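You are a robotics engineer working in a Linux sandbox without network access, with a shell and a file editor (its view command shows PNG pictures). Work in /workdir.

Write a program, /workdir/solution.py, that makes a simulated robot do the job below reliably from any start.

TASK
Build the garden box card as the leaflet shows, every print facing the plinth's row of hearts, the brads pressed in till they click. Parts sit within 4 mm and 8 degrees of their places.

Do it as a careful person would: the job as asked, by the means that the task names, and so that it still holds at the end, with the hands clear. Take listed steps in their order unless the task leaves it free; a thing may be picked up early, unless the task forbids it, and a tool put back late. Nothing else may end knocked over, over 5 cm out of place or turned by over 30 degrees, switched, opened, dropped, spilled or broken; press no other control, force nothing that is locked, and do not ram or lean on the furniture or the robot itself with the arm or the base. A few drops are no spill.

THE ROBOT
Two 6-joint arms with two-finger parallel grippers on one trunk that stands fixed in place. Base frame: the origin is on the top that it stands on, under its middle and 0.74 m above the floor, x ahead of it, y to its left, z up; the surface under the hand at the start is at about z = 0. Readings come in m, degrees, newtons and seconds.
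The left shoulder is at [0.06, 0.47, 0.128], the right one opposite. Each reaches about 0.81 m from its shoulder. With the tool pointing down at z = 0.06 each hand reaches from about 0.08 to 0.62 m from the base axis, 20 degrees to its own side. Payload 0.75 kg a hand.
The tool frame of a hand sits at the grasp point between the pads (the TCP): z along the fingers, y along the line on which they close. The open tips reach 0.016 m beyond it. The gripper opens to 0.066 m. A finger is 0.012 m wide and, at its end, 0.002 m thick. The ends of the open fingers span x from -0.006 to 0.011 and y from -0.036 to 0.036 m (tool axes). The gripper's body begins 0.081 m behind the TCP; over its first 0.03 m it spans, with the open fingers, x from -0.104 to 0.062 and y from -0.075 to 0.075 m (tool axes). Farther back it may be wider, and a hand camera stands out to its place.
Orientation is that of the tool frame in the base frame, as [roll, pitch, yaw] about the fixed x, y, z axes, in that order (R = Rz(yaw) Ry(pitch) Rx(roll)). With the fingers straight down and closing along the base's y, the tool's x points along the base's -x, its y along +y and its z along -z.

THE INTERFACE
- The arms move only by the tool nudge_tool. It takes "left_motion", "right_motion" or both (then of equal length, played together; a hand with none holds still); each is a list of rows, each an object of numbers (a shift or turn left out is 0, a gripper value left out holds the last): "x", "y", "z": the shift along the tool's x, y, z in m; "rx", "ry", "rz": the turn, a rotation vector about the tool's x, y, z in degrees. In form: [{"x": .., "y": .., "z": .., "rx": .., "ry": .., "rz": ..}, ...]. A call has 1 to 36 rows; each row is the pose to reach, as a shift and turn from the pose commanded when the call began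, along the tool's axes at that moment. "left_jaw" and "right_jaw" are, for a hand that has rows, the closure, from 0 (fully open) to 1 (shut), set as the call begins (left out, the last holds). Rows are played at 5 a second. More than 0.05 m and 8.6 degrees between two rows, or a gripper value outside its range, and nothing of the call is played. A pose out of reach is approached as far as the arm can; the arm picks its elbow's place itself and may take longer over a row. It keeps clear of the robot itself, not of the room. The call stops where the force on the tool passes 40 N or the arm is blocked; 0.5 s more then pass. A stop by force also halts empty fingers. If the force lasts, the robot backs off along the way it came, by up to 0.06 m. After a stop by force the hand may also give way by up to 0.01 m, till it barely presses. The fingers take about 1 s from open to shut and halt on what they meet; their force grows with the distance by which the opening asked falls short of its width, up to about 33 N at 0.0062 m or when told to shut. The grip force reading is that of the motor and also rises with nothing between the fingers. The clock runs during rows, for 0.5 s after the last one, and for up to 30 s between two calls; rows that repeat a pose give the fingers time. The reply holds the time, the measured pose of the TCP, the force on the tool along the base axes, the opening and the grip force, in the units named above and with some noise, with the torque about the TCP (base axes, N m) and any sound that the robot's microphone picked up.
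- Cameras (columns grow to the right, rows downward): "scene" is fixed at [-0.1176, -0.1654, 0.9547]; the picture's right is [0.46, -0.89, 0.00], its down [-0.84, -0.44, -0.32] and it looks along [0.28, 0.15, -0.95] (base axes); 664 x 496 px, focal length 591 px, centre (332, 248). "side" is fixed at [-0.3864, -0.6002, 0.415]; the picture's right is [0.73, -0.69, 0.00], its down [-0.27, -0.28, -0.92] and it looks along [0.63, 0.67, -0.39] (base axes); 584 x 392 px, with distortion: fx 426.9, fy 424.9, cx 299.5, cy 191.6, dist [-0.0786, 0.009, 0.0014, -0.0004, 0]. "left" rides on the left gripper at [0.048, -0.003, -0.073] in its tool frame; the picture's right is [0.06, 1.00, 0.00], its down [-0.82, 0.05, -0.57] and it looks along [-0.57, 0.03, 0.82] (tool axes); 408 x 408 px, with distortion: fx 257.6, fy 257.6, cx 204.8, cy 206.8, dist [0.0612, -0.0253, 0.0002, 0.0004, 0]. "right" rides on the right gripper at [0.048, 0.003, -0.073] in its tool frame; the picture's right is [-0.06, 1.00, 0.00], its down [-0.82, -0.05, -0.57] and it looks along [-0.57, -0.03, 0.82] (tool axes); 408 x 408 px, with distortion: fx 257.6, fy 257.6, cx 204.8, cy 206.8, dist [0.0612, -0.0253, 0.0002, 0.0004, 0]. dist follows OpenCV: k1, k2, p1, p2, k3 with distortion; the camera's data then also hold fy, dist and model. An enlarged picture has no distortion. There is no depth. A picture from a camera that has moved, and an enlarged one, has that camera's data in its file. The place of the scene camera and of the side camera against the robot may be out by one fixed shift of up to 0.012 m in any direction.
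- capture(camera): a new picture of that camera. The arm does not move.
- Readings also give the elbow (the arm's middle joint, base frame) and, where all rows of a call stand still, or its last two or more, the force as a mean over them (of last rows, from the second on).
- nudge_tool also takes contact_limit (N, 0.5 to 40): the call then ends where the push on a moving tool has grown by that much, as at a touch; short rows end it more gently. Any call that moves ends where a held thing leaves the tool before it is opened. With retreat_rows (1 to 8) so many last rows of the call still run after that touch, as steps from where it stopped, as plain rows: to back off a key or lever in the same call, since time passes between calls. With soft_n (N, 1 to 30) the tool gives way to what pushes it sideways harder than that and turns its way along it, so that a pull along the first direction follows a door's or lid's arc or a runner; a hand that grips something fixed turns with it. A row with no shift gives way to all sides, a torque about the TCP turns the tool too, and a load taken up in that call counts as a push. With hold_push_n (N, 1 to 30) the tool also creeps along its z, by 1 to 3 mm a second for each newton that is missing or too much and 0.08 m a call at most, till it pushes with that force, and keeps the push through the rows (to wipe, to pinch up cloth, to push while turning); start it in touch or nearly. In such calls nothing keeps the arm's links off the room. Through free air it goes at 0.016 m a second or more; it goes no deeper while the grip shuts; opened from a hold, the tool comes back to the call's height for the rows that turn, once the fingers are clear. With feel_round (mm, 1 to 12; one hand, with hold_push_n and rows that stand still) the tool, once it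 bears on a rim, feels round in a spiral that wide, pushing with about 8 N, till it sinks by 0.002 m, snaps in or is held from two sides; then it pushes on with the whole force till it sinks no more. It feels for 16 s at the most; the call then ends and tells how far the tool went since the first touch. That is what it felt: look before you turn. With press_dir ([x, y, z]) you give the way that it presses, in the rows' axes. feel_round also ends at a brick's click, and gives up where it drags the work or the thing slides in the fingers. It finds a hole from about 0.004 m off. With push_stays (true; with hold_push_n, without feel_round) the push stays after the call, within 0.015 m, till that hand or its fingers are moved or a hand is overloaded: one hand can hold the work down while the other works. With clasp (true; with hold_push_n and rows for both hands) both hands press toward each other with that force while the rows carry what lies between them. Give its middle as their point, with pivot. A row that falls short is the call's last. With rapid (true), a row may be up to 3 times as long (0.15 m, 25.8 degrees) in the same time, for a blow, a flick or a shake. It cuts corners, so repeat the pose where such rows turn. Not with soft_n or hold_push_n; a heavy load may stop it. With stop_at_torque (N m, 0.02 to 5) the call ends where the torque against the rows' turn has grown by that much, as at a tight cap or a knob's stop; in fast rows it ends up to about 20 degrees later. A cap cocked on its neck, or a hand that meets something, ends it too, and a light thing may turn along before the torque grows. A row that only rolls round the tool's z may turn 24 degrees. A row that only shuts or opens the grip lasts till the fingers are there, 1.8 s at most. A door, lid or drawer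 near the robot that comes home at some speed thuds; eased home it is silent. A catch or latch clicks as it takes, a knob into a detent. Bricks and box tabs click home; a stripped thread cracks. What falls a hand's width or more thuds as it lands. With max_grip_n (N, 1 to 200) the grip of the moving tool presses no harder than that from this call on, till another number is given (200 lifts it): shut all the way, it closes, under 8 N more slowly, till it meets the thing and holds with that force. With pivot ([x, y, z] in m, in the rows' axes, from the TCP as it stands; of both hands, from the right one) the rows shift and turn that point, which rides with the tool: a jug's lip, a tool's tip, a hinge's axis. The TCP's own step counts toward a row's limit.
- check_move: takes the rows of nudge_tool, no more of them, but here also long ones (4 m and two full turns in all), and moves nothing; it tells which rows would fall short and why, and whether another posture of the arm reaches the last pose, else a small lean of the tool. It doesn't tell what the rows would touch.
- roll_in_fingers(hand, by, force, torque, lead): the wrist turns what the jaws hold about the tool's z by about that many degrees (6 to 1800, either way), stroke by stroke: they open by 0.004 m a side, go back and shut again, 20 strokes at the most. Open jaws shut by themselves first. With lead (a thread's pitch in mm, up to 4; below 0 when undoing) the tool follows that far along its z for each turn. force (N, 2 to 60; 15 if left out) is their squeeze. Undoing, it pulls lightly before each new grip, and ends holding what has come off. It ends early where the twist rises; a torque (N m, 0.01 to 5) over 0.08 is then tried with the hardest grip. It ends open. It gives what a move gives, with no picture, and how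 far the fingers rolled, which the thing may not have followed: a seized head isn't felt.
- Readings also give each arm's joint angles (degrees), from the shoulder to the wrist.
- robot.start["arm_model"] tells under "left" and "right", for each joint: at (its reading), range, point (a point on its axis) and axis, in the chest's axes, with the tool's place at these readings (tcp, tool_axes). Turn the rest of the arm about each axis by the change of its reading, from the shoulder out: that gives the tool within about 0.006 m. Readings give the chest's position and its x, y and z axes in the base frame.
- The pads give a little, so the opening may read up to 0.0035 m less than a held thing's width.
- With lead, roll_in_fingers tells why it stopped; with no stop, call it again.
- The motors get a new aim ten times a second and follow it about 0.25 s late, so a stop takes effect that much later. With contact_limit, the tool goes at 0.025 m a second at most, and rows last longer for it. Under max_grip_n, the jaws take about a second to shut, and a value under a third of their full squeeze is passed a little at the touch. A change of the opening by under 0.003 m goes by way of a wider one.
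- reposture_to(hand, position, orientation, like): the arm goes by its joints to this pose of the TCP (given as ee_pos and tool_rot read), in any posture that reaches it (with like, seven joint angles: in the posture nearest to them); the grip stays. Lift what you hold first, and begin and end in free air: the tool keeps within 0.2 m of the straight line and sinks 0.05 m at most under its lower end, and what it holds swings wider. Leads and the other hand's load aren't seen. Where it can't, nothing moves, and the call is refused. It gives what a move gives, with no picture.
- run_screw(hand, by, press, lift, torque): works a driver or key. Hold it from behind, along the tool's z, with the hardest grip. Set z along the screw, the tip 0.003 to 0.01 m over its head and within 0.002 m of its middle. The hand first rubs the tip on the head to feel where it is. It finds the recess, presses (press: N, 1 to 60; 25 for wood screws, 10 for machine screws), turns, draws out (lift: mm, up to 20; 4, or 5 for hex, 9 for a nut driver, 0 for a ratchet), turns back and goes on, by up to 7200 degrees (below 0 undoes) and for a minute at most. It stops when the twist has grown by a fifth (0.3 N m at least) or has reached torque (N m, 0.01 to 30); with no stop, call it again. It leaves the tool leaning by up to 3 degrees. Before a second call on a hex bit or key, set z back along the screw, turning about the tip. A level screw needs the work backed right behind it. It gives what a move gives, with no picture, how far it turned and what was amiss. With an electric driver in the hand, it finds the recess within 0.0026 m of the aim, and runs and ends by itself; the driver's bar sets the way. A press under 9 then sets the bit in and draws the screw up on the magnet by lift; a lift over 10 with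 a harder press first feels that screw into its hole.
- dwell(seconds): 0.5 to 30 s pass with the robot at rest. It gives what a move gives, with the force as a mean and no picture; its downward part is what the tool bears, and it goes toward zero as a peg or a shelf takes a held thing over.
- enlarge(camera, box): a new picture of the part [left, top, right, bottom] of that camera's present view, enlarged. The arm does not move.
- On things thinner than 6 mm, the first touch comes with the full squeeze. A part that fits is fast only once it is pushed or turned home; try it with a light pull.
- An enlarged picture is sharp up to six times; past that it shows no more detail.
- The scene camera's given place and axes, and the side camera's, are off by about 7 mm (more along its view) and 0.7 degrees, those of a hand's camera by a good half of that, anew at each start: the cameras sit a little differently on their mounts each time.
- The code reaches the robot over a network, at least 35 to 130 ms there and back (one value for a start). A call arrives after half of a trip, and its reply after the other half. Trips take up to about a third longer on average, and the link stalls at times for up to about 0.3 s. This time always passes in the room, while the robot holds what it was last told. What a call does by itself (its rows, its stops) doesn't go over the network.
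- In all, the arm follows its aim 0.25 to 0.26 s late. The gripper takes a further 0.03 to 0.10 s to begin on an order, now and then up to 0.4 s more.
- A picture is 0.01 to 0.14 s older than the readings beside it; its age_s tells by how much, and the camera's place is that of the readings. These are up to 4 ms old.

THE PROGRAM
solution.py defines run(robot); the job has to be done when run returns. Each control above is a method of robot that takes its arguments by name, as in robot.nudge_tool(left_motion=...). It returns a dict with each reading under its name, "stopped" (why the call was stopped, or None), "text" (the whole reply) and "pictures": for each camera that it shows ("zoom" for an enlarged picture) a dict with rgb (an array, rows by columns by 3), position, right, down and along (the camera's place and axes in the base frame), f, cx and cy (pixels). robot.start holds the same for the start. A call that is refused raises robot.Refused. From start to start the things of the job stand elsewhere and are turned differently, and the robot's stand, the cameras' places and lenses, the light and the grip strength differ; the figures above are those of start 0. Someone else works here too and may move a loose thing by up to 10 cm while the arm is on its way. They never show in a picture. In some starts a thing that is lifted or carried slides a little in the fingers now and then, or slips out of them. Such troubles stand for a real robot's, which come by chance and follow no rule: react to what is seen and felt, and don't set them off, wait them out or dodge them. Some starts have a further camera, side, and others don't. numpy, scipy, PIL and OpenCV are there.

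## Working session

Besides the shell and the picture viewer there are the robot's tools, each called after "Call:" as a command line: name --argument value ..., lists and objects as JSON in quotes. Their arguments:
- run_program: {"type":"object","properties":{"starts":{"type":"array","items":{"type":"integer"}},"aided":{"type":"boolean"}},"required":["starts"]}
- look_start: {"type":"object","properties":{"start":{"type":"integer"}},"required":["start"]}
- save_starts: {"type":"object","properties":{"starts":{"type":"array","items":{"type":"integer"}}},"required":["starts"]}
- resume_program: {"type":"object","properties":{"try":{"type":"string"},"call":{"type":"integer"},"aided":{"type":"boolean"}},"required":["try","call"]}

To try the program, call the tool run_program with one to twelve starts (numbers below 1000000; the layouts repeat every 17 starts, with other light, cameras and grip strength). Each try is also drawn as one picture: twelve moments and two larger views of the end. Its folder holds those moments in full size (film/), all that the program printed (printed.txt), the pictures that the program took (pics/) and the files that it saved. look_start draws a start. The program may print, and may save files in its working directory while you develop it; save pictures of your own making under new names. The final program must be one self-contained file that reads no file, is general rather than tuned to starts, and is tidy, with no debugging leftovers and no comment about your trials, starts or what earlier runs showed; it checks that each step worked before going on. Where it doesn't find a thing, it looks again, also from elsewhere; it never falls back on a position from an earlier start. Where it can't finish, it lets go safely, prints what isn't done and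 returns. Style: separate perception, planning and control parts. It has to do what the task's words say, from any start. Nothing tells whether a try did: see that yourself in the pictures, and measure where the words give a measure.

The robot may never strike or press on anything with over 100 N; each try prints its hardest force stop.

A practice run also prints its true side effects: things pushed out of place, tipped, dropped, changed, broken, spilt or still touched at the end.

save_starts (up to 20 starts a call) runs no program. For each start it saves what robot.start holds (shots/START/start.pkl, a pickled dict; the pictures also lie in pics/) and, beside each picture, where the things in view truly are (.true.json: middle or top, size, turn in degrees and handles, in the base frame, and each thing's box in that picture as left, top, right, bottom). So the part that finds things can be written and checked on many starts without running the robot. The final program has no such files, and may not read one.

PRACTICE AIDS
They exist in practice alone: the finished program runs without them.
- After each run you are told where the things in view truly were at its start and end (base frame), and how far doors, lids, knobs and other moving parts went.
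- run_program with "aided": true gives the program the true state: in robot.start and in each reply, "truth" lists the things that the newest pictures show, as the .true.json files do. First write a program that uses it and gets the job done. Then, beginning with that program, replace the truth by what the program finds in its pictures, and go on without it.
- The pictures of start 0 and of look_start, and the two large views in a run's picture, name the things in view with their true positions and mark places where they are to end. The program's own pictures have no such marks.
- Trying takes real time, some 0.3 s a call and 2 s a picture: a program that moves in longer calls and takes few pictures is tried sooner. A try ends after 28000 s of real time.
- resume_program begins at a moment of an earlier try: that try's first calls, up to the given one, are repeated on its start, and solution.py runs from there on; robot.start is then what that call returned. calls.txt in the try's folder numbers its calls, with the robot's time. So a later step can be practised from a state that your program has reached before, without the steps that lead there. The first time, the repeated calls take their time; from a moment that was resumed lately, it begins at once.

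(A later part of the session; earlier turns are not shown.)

```bash
cd /workdir && cat src/a_geometry.py src/b_models.py
```

```text
"""Builds the garden box card with two arms.

One hand carries a part while the other one watches it with its camera. Every picture is matched
against edge models of the things, which keeps one joint estimate of their poses and of the arms'
errors. The file has five parts: geometry, models, perception, planning and control, and the job.
Lengths are in metres and angles in radians, unless a name or a comment says otherwise.
"""
import itertools
from contextlib import suppress

import cv2
import numpy as np
from scipy.ndimage import gaussian_filter1d
from scipy.sparse.csgraph import dijkstra
from scipy.spatial.transform import Rotation

# ======================================================================================
# Geometry
# ======================================================================================

MM = 1e-3
DEG = np.pi / 180
UP = np.array([0.0, 0.0, 1.0])
inv = np.linalg.inv
norm = np.linalg.norm


class Trouble(Exception):
    """A step cannot be done."""


class Unreachable(Trouble):
    """No allowed posture of the arm gives a pose."""


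def unit(vectors):
    return vectors / np.maximum(norm(vectors, axis=-1, keepdims=True), 1e-12)


def rotation(vector):
    return cv2.Rodrigues(np.asarray(vector, float))[0]


def rotation_vector(matrix):
    return Rotation.from_matrix(matrix).as_rotvec()


def rigid(turn=np.eye(3), place=(0, 0, 0)):
    pose = np.eye(4)
    pose[:3, :3], pose[:3, 3] = turn, place
    return pose


def shift(x=0.0, y=0.0, z=0.0):
    return rigid(place=(x, y, z))


def turn(x=0.0, y=0.0, z=0.0):
    return rigid(rotation((x, y, z)))


def flat(x, y, z, yaw):
    return rigid(rotation((0, 0, yaw)), (x, y, z))


def twist_pose(twist):
    return rigid(rotation(twist[3:]), twist[:3])


def pose_twist(pose):
    return np.r_[pose[:3, 3], rotation_vector(pose[:3, :3])]


def apply(pose, points):
    return np.asarray(points, float) @ pose[:3, :3].T + pose[:3, 3]


def raised(pose, height):
    return shift(z=height) @ pose


def at_height(pose, height):
    return raised(pose, height - pose[2, 3])


def heading(pose):
    return np.arctan2(pose[1, 0], pose[0, 0])


def wrap(angle):
    return (angle + np.pi) % (2 * np.pi) - np.pi


def angle_about(axis, a, b):
    return np.arctan2(axis @ np.cross(a, b), a @ b - (a @ axis) * (b @ axis))


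def between(a, b, part):
    """The pose that lies the given part of the way from a to b."""
    swing = rotation(rotation_vector(a[:3, :3].T @ b[:3, :3]) * part)
    return rigid(a[:3, :3] @ swing, a[:3, 3] + (b[:3, 3] - a[:3, 3]) * part)


# ======================================================================================
# Models of the things (sizes in millimetres)
# ======================================================================================

BOARD_TOP = 18 * MM      # height of the plinth and of both racks
TAB_DEPTH = 14 * MM
MAX_GAP = 66 * MM        # of the fingers
TIP = 17.4 * MM          # how far the shut fingertips reach beyond the grasp point


def rectangle(x, y, width, height):
    return np.array([(-1, -1), (1, -1), (1, 1), (-1, 1)]) * (width / 2, height / 2) + (x, y)


def oval(x, y, a, b=None, start=0, end=360):
    angles = np.linspace(start, end, max(9, int(a * abs(end - start) / 120))) * DEG
    return np.c_[x + a * np.cos(angles), y + (b or a) * np.sin(angles)]


def mirrored(right_half):
    half = np.array(right_half, float)
    return np.r_[half, half[::-1] * (-1, 1)]


def along_outline(outline, spacing):
    """Evenly spread points on a closed counter-clockwise outline, with their outward normals."""
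    corners = np.r_[outline, outline[:1]]
    sides = np.diff(corners, axis=0)
    lengths = norm(sides, axis=1)
    ends = np.r_[0, np.cumsum(lengths)]
    count = max(4, int(round(ends[-1] / spacing)))
    spots = (np.arange(count) + 0.5) * ends[-1] / count
    side = np.searchsorted(ends, spots) - 1
    tangents = unit(sides[side])
    return corners[side] + tangents * (spots - ends[side])[:, None], tangents[:, ::-1] * (1, -1)


class Shape:
    """The edges that a thing shows, and the flat outline in its x-y plane that hides other things.

    An edge point has the directions along and across the edge, the normals of the two faces that
    meet there, and a kind: the picture gets darker across a DARK edge, a SMOOTH one shows only where
    it is the thing's contour, and a PRINTED one only where its face is well turned to the camera.
    """

    PLAIN, DARK, SMOOTH, PRINTED = range(4)

    def __init__(self, outline=None, below=0.0, above=0.0):
        self.outline = None if outline is None else np.array(outline, float) * MM
        self.heights = np.array([-below, above]) * MM
        self.rows = np.zeros((0, 16))

    def add(self, points, along, across, face, side, kind=PLAIN):
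        points = np.multiply(points, MM)
        columns = [np.broadcast_to(v, points.shape) for v in (points, along, across, face, side)]
        self.rows = np.r_[self.rows, np.c_[np.hstack(columns), np.full(len(points), kind)]]
        return self

    def add_rim(self, outline, z, facing=1, spacing=3.0, hole=False, face_slope=0.0, side_slope=0.0, kind=PLAIN):
        points, normals = along_outline(outline, spacing)
        across = np.c_[normals, np.zeros(len(points))] * (-1 if hole else 1)
        return self.add(np.c_[points, np.full(len(points), z)], np.cross(UP, across), across,
                        UP * facing + face_slope * across, across + side_slope * UP * facing, self.DARK if hole else kind)

    def add_line(self, start, end, normal, spacing=3.0, kind=PLAIN):
        """A straight edge that is seen from the side of `normal`; across is to its left from there."""
        step = np.subtract(end, start)
        count = max(2, int(norm(step) / spacing))
        points = start + step * (np.arange(count)[:, None] + 0.5) / count
        return self.add(points, unit(step), unit(np.cross(normal, step)), normal, normal, kind)

    def top(self, x):
        points = along_outline(self.outline, 0.5 * MM)[0]
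        return points[abs(points[:, 0] - x) < 1 * MM, 1].max()

    def bounds(self):
        return np.r_[self.outline.min(0), self.heights[0]], np.r_[self.outline.max(0), self.heights[1]]

    def corners(self):
        return np.array(list(itertools.product(*np.transpose(self.bounds()))))


class Card(Shape):
    """A card, 2 mm thick. Its origin is the middle of the line above its tab; z leaves the print."""

    def __init__(self, tab, body, plain_tab=True):
        half = tab / 2
        foot = [(-half, 0), (-half, -11), (2 - half, -14), (half - 2, -14), (half, -11), (half, 0)]
        outline = np.r_[foot, body]
        super().__init__(outline, 1, 1)
        self.tab = tab
        spacing = 2.0 if tab < 20 else 3.5
        for facing in (1, -1):
            self.add_rim(outline, facing, facing, spacing)
        if plain_tab:
            self.add_line((-half, 0, 1), (half, 0, 1), UP, spacing)


def stalk(stem, head):
    """A cut-out: flared foot, stem and head. The head's right half is given from the stem up."""
    return Card(12, mirrored(np.r_[[(10, 0), (stem, 5.3)], head]))


def round_head(stem, height, radius):
    return stalk(stem, oval(0, height, radius, start=-np.degrees(np.arccos(stem / radius)), end=88))


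def wall_card():
    card = Card(92, mirrored([(58, 0), (58, 40), (28, 108), (14, 108), (14, 112.5), (11, 116)]))
    for row, column, facing in itertools.product(range(0, 16, 3), range(-3, 4), (1, -1)):
        x, y = column * 12, 8 + row * 6
        if (row + column) % 2 == 0 and abs(x) < 54 - max(0, y - 40) * 0.44:
            card.add_rim(oval(x, y, 1.7, start=-22.5, end=337.5), facing, facing, 2.7, kind=Shape.PRINTED)
    return card


CARDS = {
    "sky": Card(100, mirrored([(66, 0), (66, 104)]), plain_tab=False),
    "tree": round_head(5, 66, 21),
    "cloud": stalk(3.5, np.r_[[(3.5, 66.3)], oval(10, 74.5, 8, start=-90, end=80), oval(0, 78, 11, start=28, end=88)]),
    "sun": round_head(3.5, 80, 17),
    "hill": Card(88, np.r_[[(66, 0)], oval(31, 0, 46, 50, 40.5, 139.5), oval(-30, 0, 44, 40, 54, 145), [(-66, 0)]]),
    "pink flower": round_head(3.5, 42.5, 13.5),
    "orange flower": round_head(3.5, 48.5, 13.5),
    "butterfly": stalk(3.5, np.r_[oval(5.5, 50.5, 5.5, start=-110, end=30), oval(7.5, 59.5, 7.5, start=-50, end=165)]),
    "red flower": round_head(3.5, 38.5, 13.5),
    "meadow": Card(76, mirrored(np.r_[[(66, 0)], oval(44, -16, 42, start=58.5, end=119),
                                      oval(0, -7, 36, start=49.5, end=88)])),
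    "banner": Card(64, mirrored([(52, 0), (56, 9), (52, 18)]), plain_tab=False),
    "right wall": wall_card(),
    "left wall": wall_card(),
}


def seat(x, y, yaw=0, height=0):
    """The pose of an upright card on a board."""
    return flat(x * MM, y * MM, height * MM, yaw * DEG) @ turn(x=90 * DEG)


# The leaflet's steps in their order. The hearts are on the plinth's -y side.
PLINTH_SEATS = {
    "sky": seat(0, 55),
    "tree": seat(-44, 33), "cloud": seat(0, 33), "sun": seat(44, 33),
    "hill": seat(0, 11),
    "pink flower": seat(-51, -11), "orange flower": seat(-17, -11),
    "butterfly": seat(17, -11), "red flower": seat(51, -11),
    "meadow": seat(0, -33),
    "banner": seat(0, -55),
    "left wall": seat(-74, 0, -90), "right wall": seat(74, 0, 90),
}
RACK_SEATS = {
    "left": {"banner": seat(0, -105, 0, 2), "meadow": seat(0, -63, 0, 2), "hill": seat(0, -21, 0, 2),
             "sky": seat(0, 21, 0, 2), "left wall": seat(0, 63, 0, 2), "right wall": seat(0, 105, 0, 2)},
    "right": {"red flower": seat(-78, 50, 0, 2), "butterfly": seat(-26, 50, 0, 2),
              "pink flower": seat(26, 50, 0, 2), "orange flower": seat(78, 50, 0, 2),
              "sun": seat(-70, 104, 0, 2), "tree": seat(0, 104, 0, 2), "cloud": seat(70, 104, 0, 2)},
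}
ROOF_ON_RACK = shift(0, -36 * MM, 13 * MM)
ROOF_ON_WALLS = shift(z=111 * MM)
WALLS = ("left wall", "right wall")
ROOF_SLOTS = np.array([(-74, 0, 0), (74, 0, 0)]) * MM
BRAD_HOLES = (-45 * MM, 0.0, 45 * MM)


def slot_outline(name, pose, margin):
    """The outline of a card's slot on its board, the given margin wider than the tab all round."""
    box = rectangle(0, 0, CARDS[name].tab + 2 * margin, 2 + 2 * margin)
    return box @ rotation((0, 0, heading(pose)))[:2, :2].T + pose[:2, 3] / MM


def board(width, depth, thickness=18, spacing=5):
    outline = rectangle(0, 0, width, depth)
    return Shape(outline, thickness).add_rim(outline, 0, spacing=spacing)


def plinth_shape(taken=()):
    shape = board(164, 136)
    for name, pose in PLINTH_SEATS.items():
        if name not in taken:
            shape.add_rim(slot_outline(name, pose, 1.3), 0, hole=True, side_slope=0.7)
            shape.add_rim(slot_outline(name, pose, 0.3), -1.5, hole=True, face_slope=1.5, spacing=4)
    return shape


def rack_shape(side, taken):
    shape = board(160, 256) if side == "left" else board(216, 264)
    for name, pose in RACK_SEATS[side].items():
        if name not in taken:
            shape.add_rim(slot_outline(name, pose, 0.5), 0, hole=True)
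    if side == "right":
        for x in (-60, 0, 60):
            shape.add_rim(rectangle(x, -105, 5, 5), 0, hole=True, spacing=2.5)
    return shape


def roof_shape():
    shape = board(168, 52, 3, 4)
    for x in (-74, 74):
        shape.add_rim(rectangle(x, 0, 4, 29.4), 0, hole=True, spacing=2.5)
    for x in BRAD_HOLES:
        shape.add_rim(rectangle(x / MM, 0, 4.4, 4.4), 0, hole=True, spacing=2.2)
    return shape


# Radius and height of a brad's rings, from the pin's tip to the top of the head.
BRAD_RINGS = np.array([(0, -8), (0.8, -8), (1.7, -4.5), (1.7, 0), (9, 0), (9, 7.5), (5.8, 10), (0, 10)])
PIN = 8 * MM


def brad_shape(count=60):
    """A brad; its origin is the middle of the head's underside, and the pin points along -z."""
    shape = Shape(oval(0, 0, 9), 8, 10)
    angles = np.arange(count) * 2 * np.pi / count
    outward, before, after = (np.c_[np.cos(angles + a), np.sin(angles + a), 0 * angles]
                              for a in np.array([0, -1, 1]) * np.pi / count)
    bands = np.diff(BRAD_RINGS, axis=0)
    for k, ((radius, z), (widening, rise)) in enumerate(zip(BRAD_RINGS, bands)):
        if radius > 2:
            below = bands[k - 1, 1] * outward - bands[k - 1, 0] * UP
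            shape.add(radius * outward + z * UP, np.cross(UP, outward), outward, unit(below),
                      unit(rise * outward - widening * UP), Shape.SMOOTH)
        for part in np.linspace(0, 1, int(rise / 0.55) + 1, endpoint=False)[1:6 if z < 0 else None]:
            shape.add((radius + part * widening) * outward + (z + part * rise) * UP, unit(widening * outward + rise * UP),
                      outward, unit(rise * before - widening * UP), unit(rise * after - widening * UP), Shape.SMOOTH)
    return shape


def brad_at_rest(x, y, level, tilt, azimuth):
    """A brad on a level top, its head tipped by `tilt` toward `azimuth` and centred over x, y."""
    axes = turn(z=azimuth) @ turn(y=tilt)
    depth = (BRAD_RINGS[:, 0] * abs(np.sin(tilt)) - BRAD_RINGS[:, 1] * np.cos(tilt)).max() * MM
    return shift(*(np.array([x, y]) - 4.5 * MM * axes[:2, 2]), level + depth) @ axes


# A brad rests balanced on its pin, leaning on pin and rim, on the side of its head, or pin up.
UPRIGHT, LEANING, LYING, UPTURNED = np.radians([0, 44, 90, 180])


def leaflet_shape():
    return board(420, 298, 4, 5)


def finger_section(gap, back):
    """A finger `back` mm behind its tip: its two limits in the tool's x, and its inner and outer y."""
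    half, widening = gap / MM / 2, np.minimum(back, 62)
    flare = 0.0022 * widening ** 2
    return (8.1 + 0.18 * widening + flare, -1.8 - 0.28 * widening - flare,
            half + 0.073 * back, half + np.minimum(1.2 + 0.425 * back + 0.002 * back ** 2, 27))


def finger_corners(gap, sign, back):
    near, far, inner, outer = finger_section(gap, back)
    return np.array([(x, sign * y, TIP / MM - back)
                     for x, y in ((near, outer), (near, inner), (far, inner), (far, outer))])


def fingertips_shape(gap):
    """The outlines of the open fingertips as the hand's own camera sees them."""
    shape = Shape()
    for sign in (1, -1):
        half, z = gap / MM / 2, TIP / MM
        corners = [(12.65, sign * (half + 10.5), z - 22), (8.1, sign * (half + 1.16), z), None,
                   (8.1, sign * half, z), (-1.83, sign * half, z), (-8.63, sign * (half + 1.6), z - 22)]
        for a, b in zip(corners, corners[1:]):
            if a and b:
                shape.add_line(*((a, b) if sign > 0 else (b, a)), unit(np.array([0.5, 0, -1])), 1.5, Shape.DARK)
    return shape


def block(xs, ys, zs):
    return np.array(list(itertools.product(xs, ys, zs)), float)


def hand_hulls(gap):
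    """Convex pieces of a hand in its tool frame: two fingers, rail, camera, bracket and wrist."""
    fingers = [np.vstack([finger_corners(gap, sign, back) for back in (0, 50, 62, 86)]) for sign in (1, -1)]
    bracket = np.array([(x, y, z) for x, z in ((-30, -108), (-30, -130), (-75, -133), (-110, -112), (-100, -84))
                        for y in (-24, 24)], float)
    pieces = fingers + [block((-30, 24), (-77, 77), (-67, -92)), block((22, 64), (-10, 10), (-68, -90)), bracket,
                        block((-36, 24), (-32, 32), (-92, -200))]
    return [piece * MM for piece in pieces]
```

```bash
cd /workdir && cat src/c_perception.py src/d_world.py
```

```text
# ======================================================================================
# Perception
# ======================================================================================


def spread(mm, degrees):
    """Standard deviations of a pose along and about its own axes."""
    return np.r_[np.broadcast_to(mm, 3) * MM, np.broadcast_to(degrees, 3) * DEG]


def in_plane(normal, mm, degrees):
    """The spread of a thing that can slide in a plane and turn in it; the normal is in its own axes."""
    return spread(mm * (1 - np.square(normal)), degrees * abs(normal))


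class Belief:
    """The joint covariance of everything that is estimated; each frame owns six of its rows."""

    def __init__(self):
        self.frames = []
        self.covariance = np.zeros((0, 0))

    def enrol(self, frame, sigma):
        start = len(self.covariance)
        frame.rows = slice(start, start + 6)
        self.frames.append(frame)
        self.covariance = np.pad(self.covariance, (0, 6))
        self.loosen(frame, sigma)

    def loosen(self, frame, sigma):
        self.covariance[frame.rows, frame.rows] += np.diag(np.square(sigma))

    def forget(self, frame, sigma, keep=0.0):
        self.covariance[frame.rows] *= keep
        self.covariance[:, frame.rows] *= keep
        self.loosen(frame, sigma * np.sqrt(1 - keep ** 2))

    def root(self):
        values, vectors = np.linalg.eigh(self.covariance)
        return (vectors * np.sqrt(np.maximum(values, 0)))[:, values > 1e-13]

    def snapshot(self):
        return self.covariance.copy(), [frame.value.copy() for frame in self.frames]

    def restore(self, snapshot):
        self.covariance = snapshot[0].copy()
        for frame, value in zip(self.frames, snapshot[1]):
            frame.value = value.copy()

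    def correct(self, change):
        for frame in self.frames:
            frame.correct(change[frame.rows])


class Frame:
    """A rigid thing whose pose in its parent (or in the base frame) is estimated."""

    def __init__(self, belief, name, parent, pose, sigma, shape=None):
        self.belief, self.name, self.parent, self.value, self.shape = belief, name, parent, pose, shape
        belief.enrol(self, sigma)

    def attach(self, parent, pose, sigma):
        self.parent, self.value = parent, pose
        self.belief.forget(self, sigma)

    def correct(self, change):
        if change.any():
            self.value = self.value @ twist_pose(change)

    def pose(self):
        return self.parent.pose() @ self.value if self.parent else self.value

    def sensitivity(self):
        """How the frame moves in the base frame (a twist about its origin) with each estimate."""
        result = self.parent.sensitivity() if self.parent else np.zeros((6, len(self.belief.covariance)))
        pose = self.pose()
        axes = pose[:3, :3]
        result[:, self.rows] = np.block([[axes, np.cross(pose[:3, 3], axes.T).T], [np.zeros((3, 3)), axes]])
        return result


class Joints:
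    """The end of an arm's chain; what is estimated is the error of each joint reading."""

    def __init__(self, belief, kinematics):
        self.belief, self.kinematics = belief, kinematics
        self.value = np.zeros(6)
        self.reading = None
        belief.enrol(self, np.array([1.8, 1.2, 1.2, 3.0, 2.0, 3.0]) * DEG)

    def correct(self, change):
        self.value = self.value + change

    def pose(self):
        return self.kinematics.forward(self.reading + self.value)[0]

    def sensitivity(self):
        _, axes, points = self.kinematics.forward(self.reading + self.value)
        result = np.zeros((6, len(self.belief.covariance)))
        result[:, self.rows] = np.c_[np.cross(points, axes), axes].T
        return result


class Picture:
    """An undistorted picture with the frame of the camera that took it."""

    LEVELS = (1.5, 3, 6)     # how many pixels an edge may be off in the maps of each level

    def __init__(self, data, camera):
        self.rgb, self.camera = data["rgb"], camera
        self.focal, self.centre = data["f"], np.array([data["cx"], data["cy"]]) - 0.5
        self.size = np.array(self.rgb.shape[1::-1])
        self.log = np.log(cv2.GaussianBlur(self.rgb.astype(np.float32), (0, 0), 0.8) + 14)
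        self.maps = None

    def project(self, points, pose=None):
        local = apply(inv(self.camera.pose() if pose is None else pose), points)
        return local[..., :2] / np.maximum(local[..., 2:], 1e-3) * self.focal + self.centre

    def rays(self, pixels):
        directions = np.c_[(np.atleast_2d(pixels) - self.centre) / self.focal, np.ones(len(np.atleast_2d(pixels)))]
        return unit(directions @ self.camera.pose()[:3, :3].T)

    def on_level(self, pixels, height):
        eye, rays = self.camera.pose()[:3, 3], self.rays(pixels)
        return eye + rays * ((height - eye[2]) / np.minimum(rays[:, 2], -1e-3))[:, None]

    def edge_maps(self):
        """Per level, at half size: 16 maps of edges by the direction in which they darken, 8 of any."""
        if self.maps is None:
            gx, gy = (cv2.Sobel(self.log, -1, i, 1 - i, scale=1 / 8) for i in (1, 0))
            maps = [None] * 24
            for k in range(8):
                c, s = np.cos(k * np.pi / 8), np.sin(k * np.pi / 8)
                across = c * gx + s * gy
                strength = np.maximum(norm(across, axis=2) - 1.5 * norm(c * gy - s * gx, axis=2) - 0.006, 0)
                strength = (strength / (strength + 0.04)).astype(np.float32)
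                darkens = across.sum(2) < 0
                maps[k], maps[k + 8], maps[k + 16] = strength * darkens, strength * ~darkens, strength
            maps = [cv2.GaussianBlur(m, (0, 0), 0.8) for m in maps]
            self.maps = []
            for reach in self.LEVELS:
                disc = cv2.getStructuringElement(cv2.MORPH_ELLIPSE, (2 * int(reach) + 1,) * 2)
                level = np.array([cv2.GaussianBlur(cv2.dilate(m, disc), (0, 0), reach / 2)[::2, ::2] for m in maps])
                level[:, [0, -1]] = level[:, :, [0, -1]] = 0.1
                self.maps.append(level)
        return self.maps

    def edges_across(self, pixels, normals, dark, reach):
        """Offsets and strengths of the colour steps on a short line across each expected edge."""
        offsets = np.arange(-reach, reach + 0.1, 0.5)
        line = pixels[:, None] + offsets[:, None] * normals[:, None]
        sideways = (normals[:, ::-1] * (1, -1))[:, None]
        profile = sum(cv2.remap(self.log, (line + k * sideways).astype(np.float32), None, cv2.INTER_LINEAR,
                                borderMode=cv2.BORDER_REPLICATE) for k in (-1.5, -0.5, 0.5, 1.5)) / 4
        slope = gaussian_filter1d(profile, 1.0, axis=1, order=1, mode="nearest") * 2
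        strength = norm(slope, axis=2) * ~(dark[:, None] & (slope.sum(2) > 0))
        before, here, after = strength[:, :-2], strength[:, 1:-1], strength[:, 2:]
        peak = (here > before) & (here >= after) & (here > 0.018)
        places = offsets[1:-1] + 0.25 * (after - before) / np.maximum(2 * here - before - after, 1e-6) * peak
        return places, peak * here / (here + 0.04)


class Edges:
    """The edge points of some things that a picture should show, and how they move in it."""

    def __init__(self, picture, things, screens, hulls, border=3):
        camera, camera_motion = picture.camera.pose(), picture.camera.sensitivity()
        eye = camera[:3, 3]
        parts = []
        for index, thing in enumerate(things):
            pose, rows = thing.pose(), thing.shape.rows
            points = apply(pose, rows[:, :3])
            tangents, across, face, side = (rows[:, k:k + 3] @ pose[:3, :3].T for k in (3, 6, 9, 12))
            sight = unit(eye - points)
            pixels = picture.project(points, camera)
            facing = np.c_[(face * sight).sum(1), (side * sight).sum(1)]
            seen = np.select([rows[:, 15] == Shape.SMOOTH, rows[:, 15] == Shape.PRINTED],
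                             [facing.prod(1) < 0, facing[:, 0] > 0.35], facing.max(1) > 0.02) \
                & (abs((tangents * sight).sum(1)) < 0.97) & (-sight @ camera[:3, 2] > 0.2) \
                & ((pixels > border) & (pixels < picture.size - 1 - border)).all(1)
            for screen, screen_pose in screens:
                seen[seen] = ~self.behind(screen, screen_pose, eye, points[seen], screen is thing)
            for mask, distance in hulls:
                column, row = np.clip(pixels, 0, picture.size - 1).astype(int).T
                seen &= ~(mask[row, column] & (norm(eye - points, axis=1) > distance))
            points, pixels = points[seen], pixels[seen]
            normals = unit(picture.project(points + 1e-4 * tangents[seen], camera) - pixels)[:, ::-1] * (1, -1)
            outward = picture.project(points + 1e-4 * across[seen], camera) - pixels
            normals[(normals * outward).sum(1) < 0] *= -1
            depth = (points - eye) @ camera[:3, 2]
            slopes = (picture.focal * camera[:3, :2].T - (pixels - picture.centre)[..., None] * camera[:3, 2]) \
                / depth[:, None, None]
            motion = np.concatenate([slopes, np.cross(points[:, None], slopes)], 2) \
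                @ (thing.sensitivity() - camera_motion)
            parts.append((pixels, normals, rows[seen, 15] == Shape.DARK, motion, np.full(len(points), index)))
        self.pixels, self.normals, self.dark, self.motion, self.owner = (np.concatenate(p) for p in zip(*parts))

    @staticmethod
    def behind(screen, pose, eye, points, own):
        """Which points the flat outline of `screen` hides from the eye."""
        into = inv(pose)
        eye, points = apply(into, eye), apply(into, points)
        crossing = eye[2] * points[:, 2] < 0
        spots = eye[:2] + (points[:, :2] - eye[:2]) * (eye[2] / (eye[2] - points[:, 2] + 1e-12))[:, None]
        outline = screen.shape.outline
        near = crossing & ((spots > outline.min(0) - 2 * MM) & (spots < outline.max(0) + 2 * MM)).all(1)
        near &= abs(points[:, 2]) > 2 * MM if own else abs(points[:, 2]) > 0.3 * MM
        contour = (outline / MM).astype(np.float32)
        near[near] = [cv2.pointPolygonTest(contour, (x, y), True) > -1.5 for x, y in spots[near] / MM]
        return near


class Matcher:
    """Updates the belief by laying the edge models of things on a picture."""

    def __init__(self, belief):
        self.belief = belief
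        self.random = np.random.default_rng(0)

    def surroundings(self, picture, hands):
        screens = [(f, f.pose()) for f in self.belief.frames
                   if getattr(f, "shape", None) and f.shape.outline is not None]
        camera = picture.camera.pose()
        hulls = []
        for hand in hands:
            for corners in hand.hulls()[:2 if picture.camera is hand.camera else None]:
                corners = corners[(corners - camera[:3, 3]) @ camera[:3, 2] > 0.01]
                if len(corners) > 2:
                    mask = np.zeros(picture.size[::-1], np.uint8)
                    hull = cv2.convexHull(picture.project(corners, camera).astype(np.int32))
                    cv2.polylines(cv2.fillConvexPoly(mask, hull, 1), [hull], True, 1, 8)
                    hulls.append((mask > 0, norm(corners - camera[:3, 3], axis=1).min()))
        return screens, hulls

    def scan(self, picture, edges, root, effort=1.0):
        """Tries many likely states and returns the one that puts most edges on edges, with its score."""
        pick = self.random.permutation(len(edges.pixels))[:220]
        motion = edges.motion[pick] @ root
        variances, modes = np.linalg.eigh(np.tensordot(motion, motion, ((0, 1), (0, 1))) / len(pick))
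        sizes = np.sqrt(abs(variances[::-1][:7]))
        modes = modes.T[::-1][:max(1, (sizes > 0.7).sum())]
        sizes = sizes[:len(modes)]
        motion = (motion @ modes.T / 2).astype(np.float32)
        pixels = (edges.pixels[pick] / 2 + 0.5).astype(np.float32)
        bins = np.round(np.arctan2(*edges.normals[pick].T[::-1]) * 8 / np.pi).astype(int) % 16
        bins = np.where(edges.dark[pick], bins, 16 + bins % 8)

        def scores(states, level):
            maps = picture.edge_maps()[level]
            totals = []
            for chunk in np.array_split(states.astype(np.float32), len(states) // 2000 + 1):
                u, v = (np.clip(pixels[:, k] + chunk @ motion[:, k].T, 0, maps.shape[2 - k] - 1).astype(np.int32)
                        for k in (0, 1))
                totals.append(maps[bins, v, u].mean(1))
            return np.concatenate(totals) - 0.006 * np.square(states).sum(1)

        count = int(effort * np.clip(12 * np.prod(np.maximum(sizes / 5, 1)), 600, 24000))
        states = self.random.normal(size=(count, len(modes))) * 1.25
        states[0] = 0
        for level, keep, step in ((2, 60, 5), (2, 40, 3), (1, 25, 2), (1, 12, 1.5), (0, 6, 1), (0, 3, 0.6)):
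            best = states[np.argsort(-scores(states, level))[:keep]]
            jitter = self.random.normal(size=(keep, int(effort * 900 / keep), len(modes))) * np.minimum(step / sizes, 0.5)
            states = np.r_[best, (best[:, None] + jitter).reshape(-1, len(modes))]
        final = scores(states, 0)
        return modes.T @ states[final.argmax()], final.max()

    def match(self, picture, things, hands):
        """Fits the things; returns for each the number of points in view and the share that matched."""
        belief = self.belief
        start, root = belief.snapshot(), belief.root()
        state = np.zeros(root.shape[1])
        screens, hulls = self.surroundings(picture, hands)
        for window in (None, None, 2.5, 1.5, 1.2):
            edges = Edges(picture, things, screens, hulls)
            if len(edges.pixels) < 12:
                belief.restore(start)
                return [(0, 0.0)] * len(things)
            if window is None:
                reach = 0.25 if state.any() else 1.0
                state = state + reach * self.scan(picture, edges, root * reach)[0]
            else:
                places, strengths = picture.edges_across(edges.pixels, edges.normals, edges.dark, 7)
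                motion = (edges.normals[..., None] * edges.motion).sum(1) @ root
                base, each = motion @ state, np.arange(len(motion))
                for _ in range(5):
                    errors = places - (motion @ state - base)[:, None]
                    fitness = strengths * np.exp(-0.5 * np.square(errors / window))
                    choice = fitness.argmax(1)
                    weights = fitness[each, choice] / 1.2 ** 2
                    information = np.eye(len(state)) + motion.T @ (motion * weights[:, None])
                    state = np.linalg.solve(information, motion.T @ (weights * (places[each, choice] + base)))
            belief.restore(start)
            belief.correct(root @ state)
            screens, hulls = self.surroundings(picture, hands)
        belief.covariance = root @ np.linalg.solve(information, root.T)
        hit = ((abs(errors) < 1.3) & (strengths > 0.4)).any(1)
        return [(int(own.sum()), float(hit[own].mean()) if own.any() else 0.0)
                for own in (edges.owner == index for index in range(len(things)))]

    def sweep(self, picture, board, things, hands, yaws):
        """Rates turned copies of a board's pose; returns the best poses, the best one first."""
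        start, root = self.belief.snapshot(), self.belief.root()
        rated = []
        for yaw in yaws:
            board.value = board.value @ turn(z=yaw)
            edges = Edges(picture, things, *self.surroundings(picture, hands))
            if len(edges.pixels) >= 40:
                state, score = self.scan(picture, edges, root, 0.4)
                self.belief.correct(root @ state)
                rated.append((score, board.value))
            self.belief.restore(start)
        return [pose for _, pose in sorted(rated, key=lambda item: -item[0])]


class Hand:
    """What is known of one arm: its joint errors, where its tool and camera are, and its opening."""

    PLAY = spread(0.25, 0.08)      # what the joint errors do not explain; it changes as the arm travels

    def __init__(self, belief, start, side):
        self.side, self.sign = side, 1 if side == "left" else -1
        self.kinematics = Kinematics(start, side)
        self.joints = Joints(belief, self.kinematics)
        self.tool = Frame(belief, side + " hand", self.joints, np.eye(4), self.PLAY)
        self.mount = inv(self.reported_pose(start)) @ camera_pose(start["pictures"][side])
        self.camera = Frame(belief, side, self.tool, self.mount, spread((2.5, 3, 4.5), 0.3))
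        self.fingertips = Frame(belief, side + " fingertips", self.tool, np.eye(4), spread(0.2, 0.1))
        self.gap = MAX_GAP
        self.read(start)

    def reported_pose(self, reply):
        axes = Rotation.from_euler("xyz", reply[self.side + "_tool_rot"], degrees=True).as_matrix()
        return rigid(axes, reply[self.side + "_ee_pos"])

    def read(self, reply):
        self.gap = reply[self.side + "_finger_gap"]
        self.note(self.reported_pose(reply), np.radians(reply[self.side + "_joint angles"])[Kinematics.MOVING])

    def note(self, reported_pose, angles):
        angles = self.kinematics.refine(reported_pose, angles, 0.8)
        if self.joints.reading is not None:
            keep = np.exp(-max(0.0, norm(angles - self.joints.reading) - 1 * DEG) / (25 * DEG))
            self.tool.value = twist_pose(pose_twist(self.tool.value) * keep)
            self.tool.belief.forget(self.tool, self.PLAY, keep)
        self.joints.reading = angles

    @property
    def angles(self):
        return self.joints.reading

    def pose(self, angles=None):
        angles = self.angles if angles is None else angles
        return self.kinematics.forward(angles + self.joints.value)[0] @ self.tool.value

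    def hulls(self):
        """Convex pieces of the hand and the arm in the base frame, the two fingers first."""
        pose, _, joints = self.kinematics.forward(self.angles + self.joints.value)
        cube = block(*[(-0.028, 0.028)] * 3)
        return [apply(pose, piece) for piece in hand_hulls(self.gap)] \
            + [np.r_[joints[a] + cube, joints[b] + cube] for a, b in ((1, 2), (2, 4))]


def camera_pose(data):
    return rigid(Rotation.from_matrix(np.c_[data["right"], data["down"], data["along"]]).as_matrix(), data["position"])


class World:
    """The robot's picture of the table. Poses start from a rough idea of the bench and are then seen."""

    SLID = spread((1, 1, 0), (0, 0, 0.5))                   # a board that may have been touched
    MOVED = spread((35, 35, 0), (0, 0, 4))                  # a board that has to be looked for
    STANDING = spread((0.4, 0.2, 0.2), (1.2, 0.2, 0.3))     # a card in a slot

    def __init__(self, start):
        self.belief = belief = Belief()
        self.matcher = Matcher(belief)
        self.hands = {side: Hand(belief, start, side) for side in ("left", "right")}
        self.fixed_cameras = {name: Frame(belief, name, None, camera_pose(data), spread(7, 0.7))
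                              for name, data in start["pictures"].items() if name not in self.hands}
        level = spread((0, 0, 0.3), (0.05, 0.05, 0))
        self.plinth = Frame(belief, "plinth", None, flat(0.2, 0.03, BOARD_TOP, -90 * DEG), self.MOVED + level)
        self.racks, self.cards = {}, {}
        for side, y in (("left", 0.27), ("right", -0.25)):
            rack = Frame(belief, side + " rack", None, flat(0.145, y, BOARD_TOP, -90 * DEG), self.MOVED * 0.6 + level)
            self.racks[side] = rack
            for name, pose in RACK_SEATS[side].items():
                self.cards[name] = Frame(belief, name, rack, pose, self.STANDING, CARDS[name])
        self.roof = Frame(belief, "roof", self.racks["right"], ROOF_ON_RACK, spread((1, 1, 0.3), (0.2, 0.2, 0.5)),
                          roof_shape())
        self.easel = Frame(belief, "easel", None, flat(0.33, 0.03, 0, -90 * DEG), spread((35, 18, 0), (0, 0, 3.5)),
                           Shape(rectangle(0, 75, 420, 150)))
        self.leaflet = Frame(belief, "leaflet", self.easel, turn(x=60 * DEG) @ shift(y=0.149), spread(2, 0.8),
                             leaflet_shape())
        self.brads = [Frame(belief, "brad %d" % number, None, np.eye(4), spread(0, 0)) for number in (1, 2, 3)]
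        self.spots = []          # where loose brads seem to lie
        self.clicks = 0          # how many have been heard
        self.update_slots()

    def listen(self, reply):
        self.clicks += any(word in reply["text"].partition("heard")[2] for word in ("snap", "click"))
        return reply

    def load(self, parent):
        """The things that stand on a board or are held by a tool."""
        return [f for f in self.belief.frames if getattr(f, "parent", None) is parent
                and f.shape is not None and f.shape.outline is not None]

    def with_load(self, frame):
        return [frame] + [thing for part in self.load(frame) for thing in self.with_load(part)]

    def update_slots(self):
        self.plinth.shape = plinth_shape([thing.name for thing in self.load(self.plinth)])
        for side, rack in self.racks.items():
            rack.shape = rack_shape(side, [thing.name for thing in self.load(rack)])

    def attach(self, thing, parent, pose, sigma):
        thing.attach(parent, pose, sigma)
        self.update_slots()

    def holder(self, thing):
        return next((hand for hand in self.hands.values() if thing.parent is hand.tool), None)

    def play(self, thing):
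        """How far a thing may have gone since it was last seen: in the fingers, or on what bears it."""
        swing = max(1.0, 0.06 / np.ptp(thing.shape.corners(), axis=0).max())
        if self.holder(thing):
            return in_plane(thing.value[1, :3], 1, 1.5 * swing)
        return in_plane(thing.pose()[2, :3], 1, 0.5 * swing)

    def touched(self, *things):
        for thing in things:
            self.belief.loosen(thing, self.play(thing))

    def pinched(self, thing, hand, grip):
        """Notes that the fingers have centred a thing between them; `grip` is their planned pose on it."""
        closing = grip[:3, 1]
        slip = pose_twist(grip @ inv(hand.pose()) @ thing.pose())
        slip = np.r_[slip[:3] - closing * (slip[:3] @ closing), closing * (slip[3:] @ closing)]
        self.attach(thing, hand.tool, inv(grip) @ twist_pose(slip), spread(0.2, 0.45))
        self.belief.loosen(thing, self.play(thing) * np.repeat((1.5, 0.7), 3))

    def boards_at(self, place, margin=0.0):
        return [board for board in (self.plinth, *self.racks.values())
                if (abs(apply(inv(board.pose()), place)[:2]) < board.shape.outline.max(0) + margin).all()]

    def level_at(self, place):
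        """The height of the table or of the board at a place."""
        return max((board.pose()[2, 3] for board in self.boards_at(place)), default=0.0)

    def confirm(self, picture, things, needed=0.6, least=20, hidden=True):
        """Fits the things to the picture and keeps the result if enough of their edges are there.

        Returns the share of matched edge points by name, or None, with the belief left as it was.
        """
        before = self.belief.snapshot()
        offsets = [hand.joints.value.copy() for hand in self.hands.values()]
        results = self.matcher.match(picture, things, self.hands.values() if hidden else [])
        count = sum(points for points, _ in results)
        if count < least or sum(points * share for points, share in results) < needed * count:
            self.belief.restore(before)
            return None
        for hand, offset in zip(self.hands.values(), offsets):
            self.belief.loosen(hand.joints, np.full(6, 0.05 * norm(hand.joints.value - offset)))
        return {thing.name: share if points >= 15 else None for thing, (points, share) in zip(things, results)}

    def track(self, picture, frame, factors=(0, 3, 12)):
        """Confirms a frame with its load, allowing for a larger move at each further attempt."""
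        before = self.belief.snapshot()
        for factor in factors:
            self.belief.loosen(frame, self.play(frame) * factor)
            shares = self.confirm(picture, self.with_load(frame), 0.65 if factor else 0.6)
            if shares:
                return shares
            self.belief.restore(before)
        return None

    def track_sway(self, picture):
        """Measures anew how far the side walls lean in their slots, and how far the roof has gone with them."""
        for thing in self.load(self.plinth):
            if thing is self.roof or thing.name in WALLS:
                home, axis, sigma = (ROOF_ON_WALLS, 0, 4 * MM) if thing is self.roof else (PLINTH_SEATS[thing.name], 3, 2 * DEG)
                before, free = self.belief.snapshot(), np.arange(6) == axis
                thing.value = home @ twist_pose(pose_twist(inv(home) @ thing.value) * ~free)
                self.belief.loosen(thing, sigma * free)
                if not self.confirm(picture, self.with_load(thing), 0.7):
                    self.belief.restore(before)

    def search(self, picture, frame, yaws):
        """Looks for a board in a wide picture, turned by any of the given angles."""
        things, before = self.with_load(frame), self.belief.snapshot()
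        best_share, best = 0.0, before
        for pose in self.matcher.sweep(picture, frame, things, self.hands.values(), yaws)[:4]:
            frame.value = pose
            shares = self.confirm(picture, things, 0.62, 80)
            share = np.mean([s for s in shares.values() if s is not None]) if shares else 0.0
            if share > best_share:
                best_share, best = share, self.belief.snapshot()
            self.belief.restore(before)
            if share > 0.85:
                break
        self.belief.restore(best)
        return best_share > 0

    def note_spots(self, spots):
        self.spots = spots + [old for old in self.spots if all(norm(old - new) > 20 * MM for new in spots)]

    def adopt_brad(self, brad, sighting, scores):
        """Gives a brad the pose that explains its sightings best, if its edges are there."""
        pose = sighting.poses[scores.argmax()]
        brad.shape = brad_shape()
        brad.attach(None, pose, in_plane(pose[2, :3], 2, 6) + spread(0.4, 1))
        if self.confirm(sighting.picture, [brad], 0.7):
            self.spots = [spot for spot in self.spots if norm(spot[:2] - brad.pose()[:2, 3]) > 18 * MM]
            return True
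        brad.shape = None
        return False

    def lose_brad(self, brad):
        """Forgets a brad but for the spot under its last known place."""
        place = brad.pose()[:3, 3]
        self.spots.insert(0, np.r_[place[:2], self.level_at(place) + 11 * MM])
        brad.parent = brad.shape = None
```

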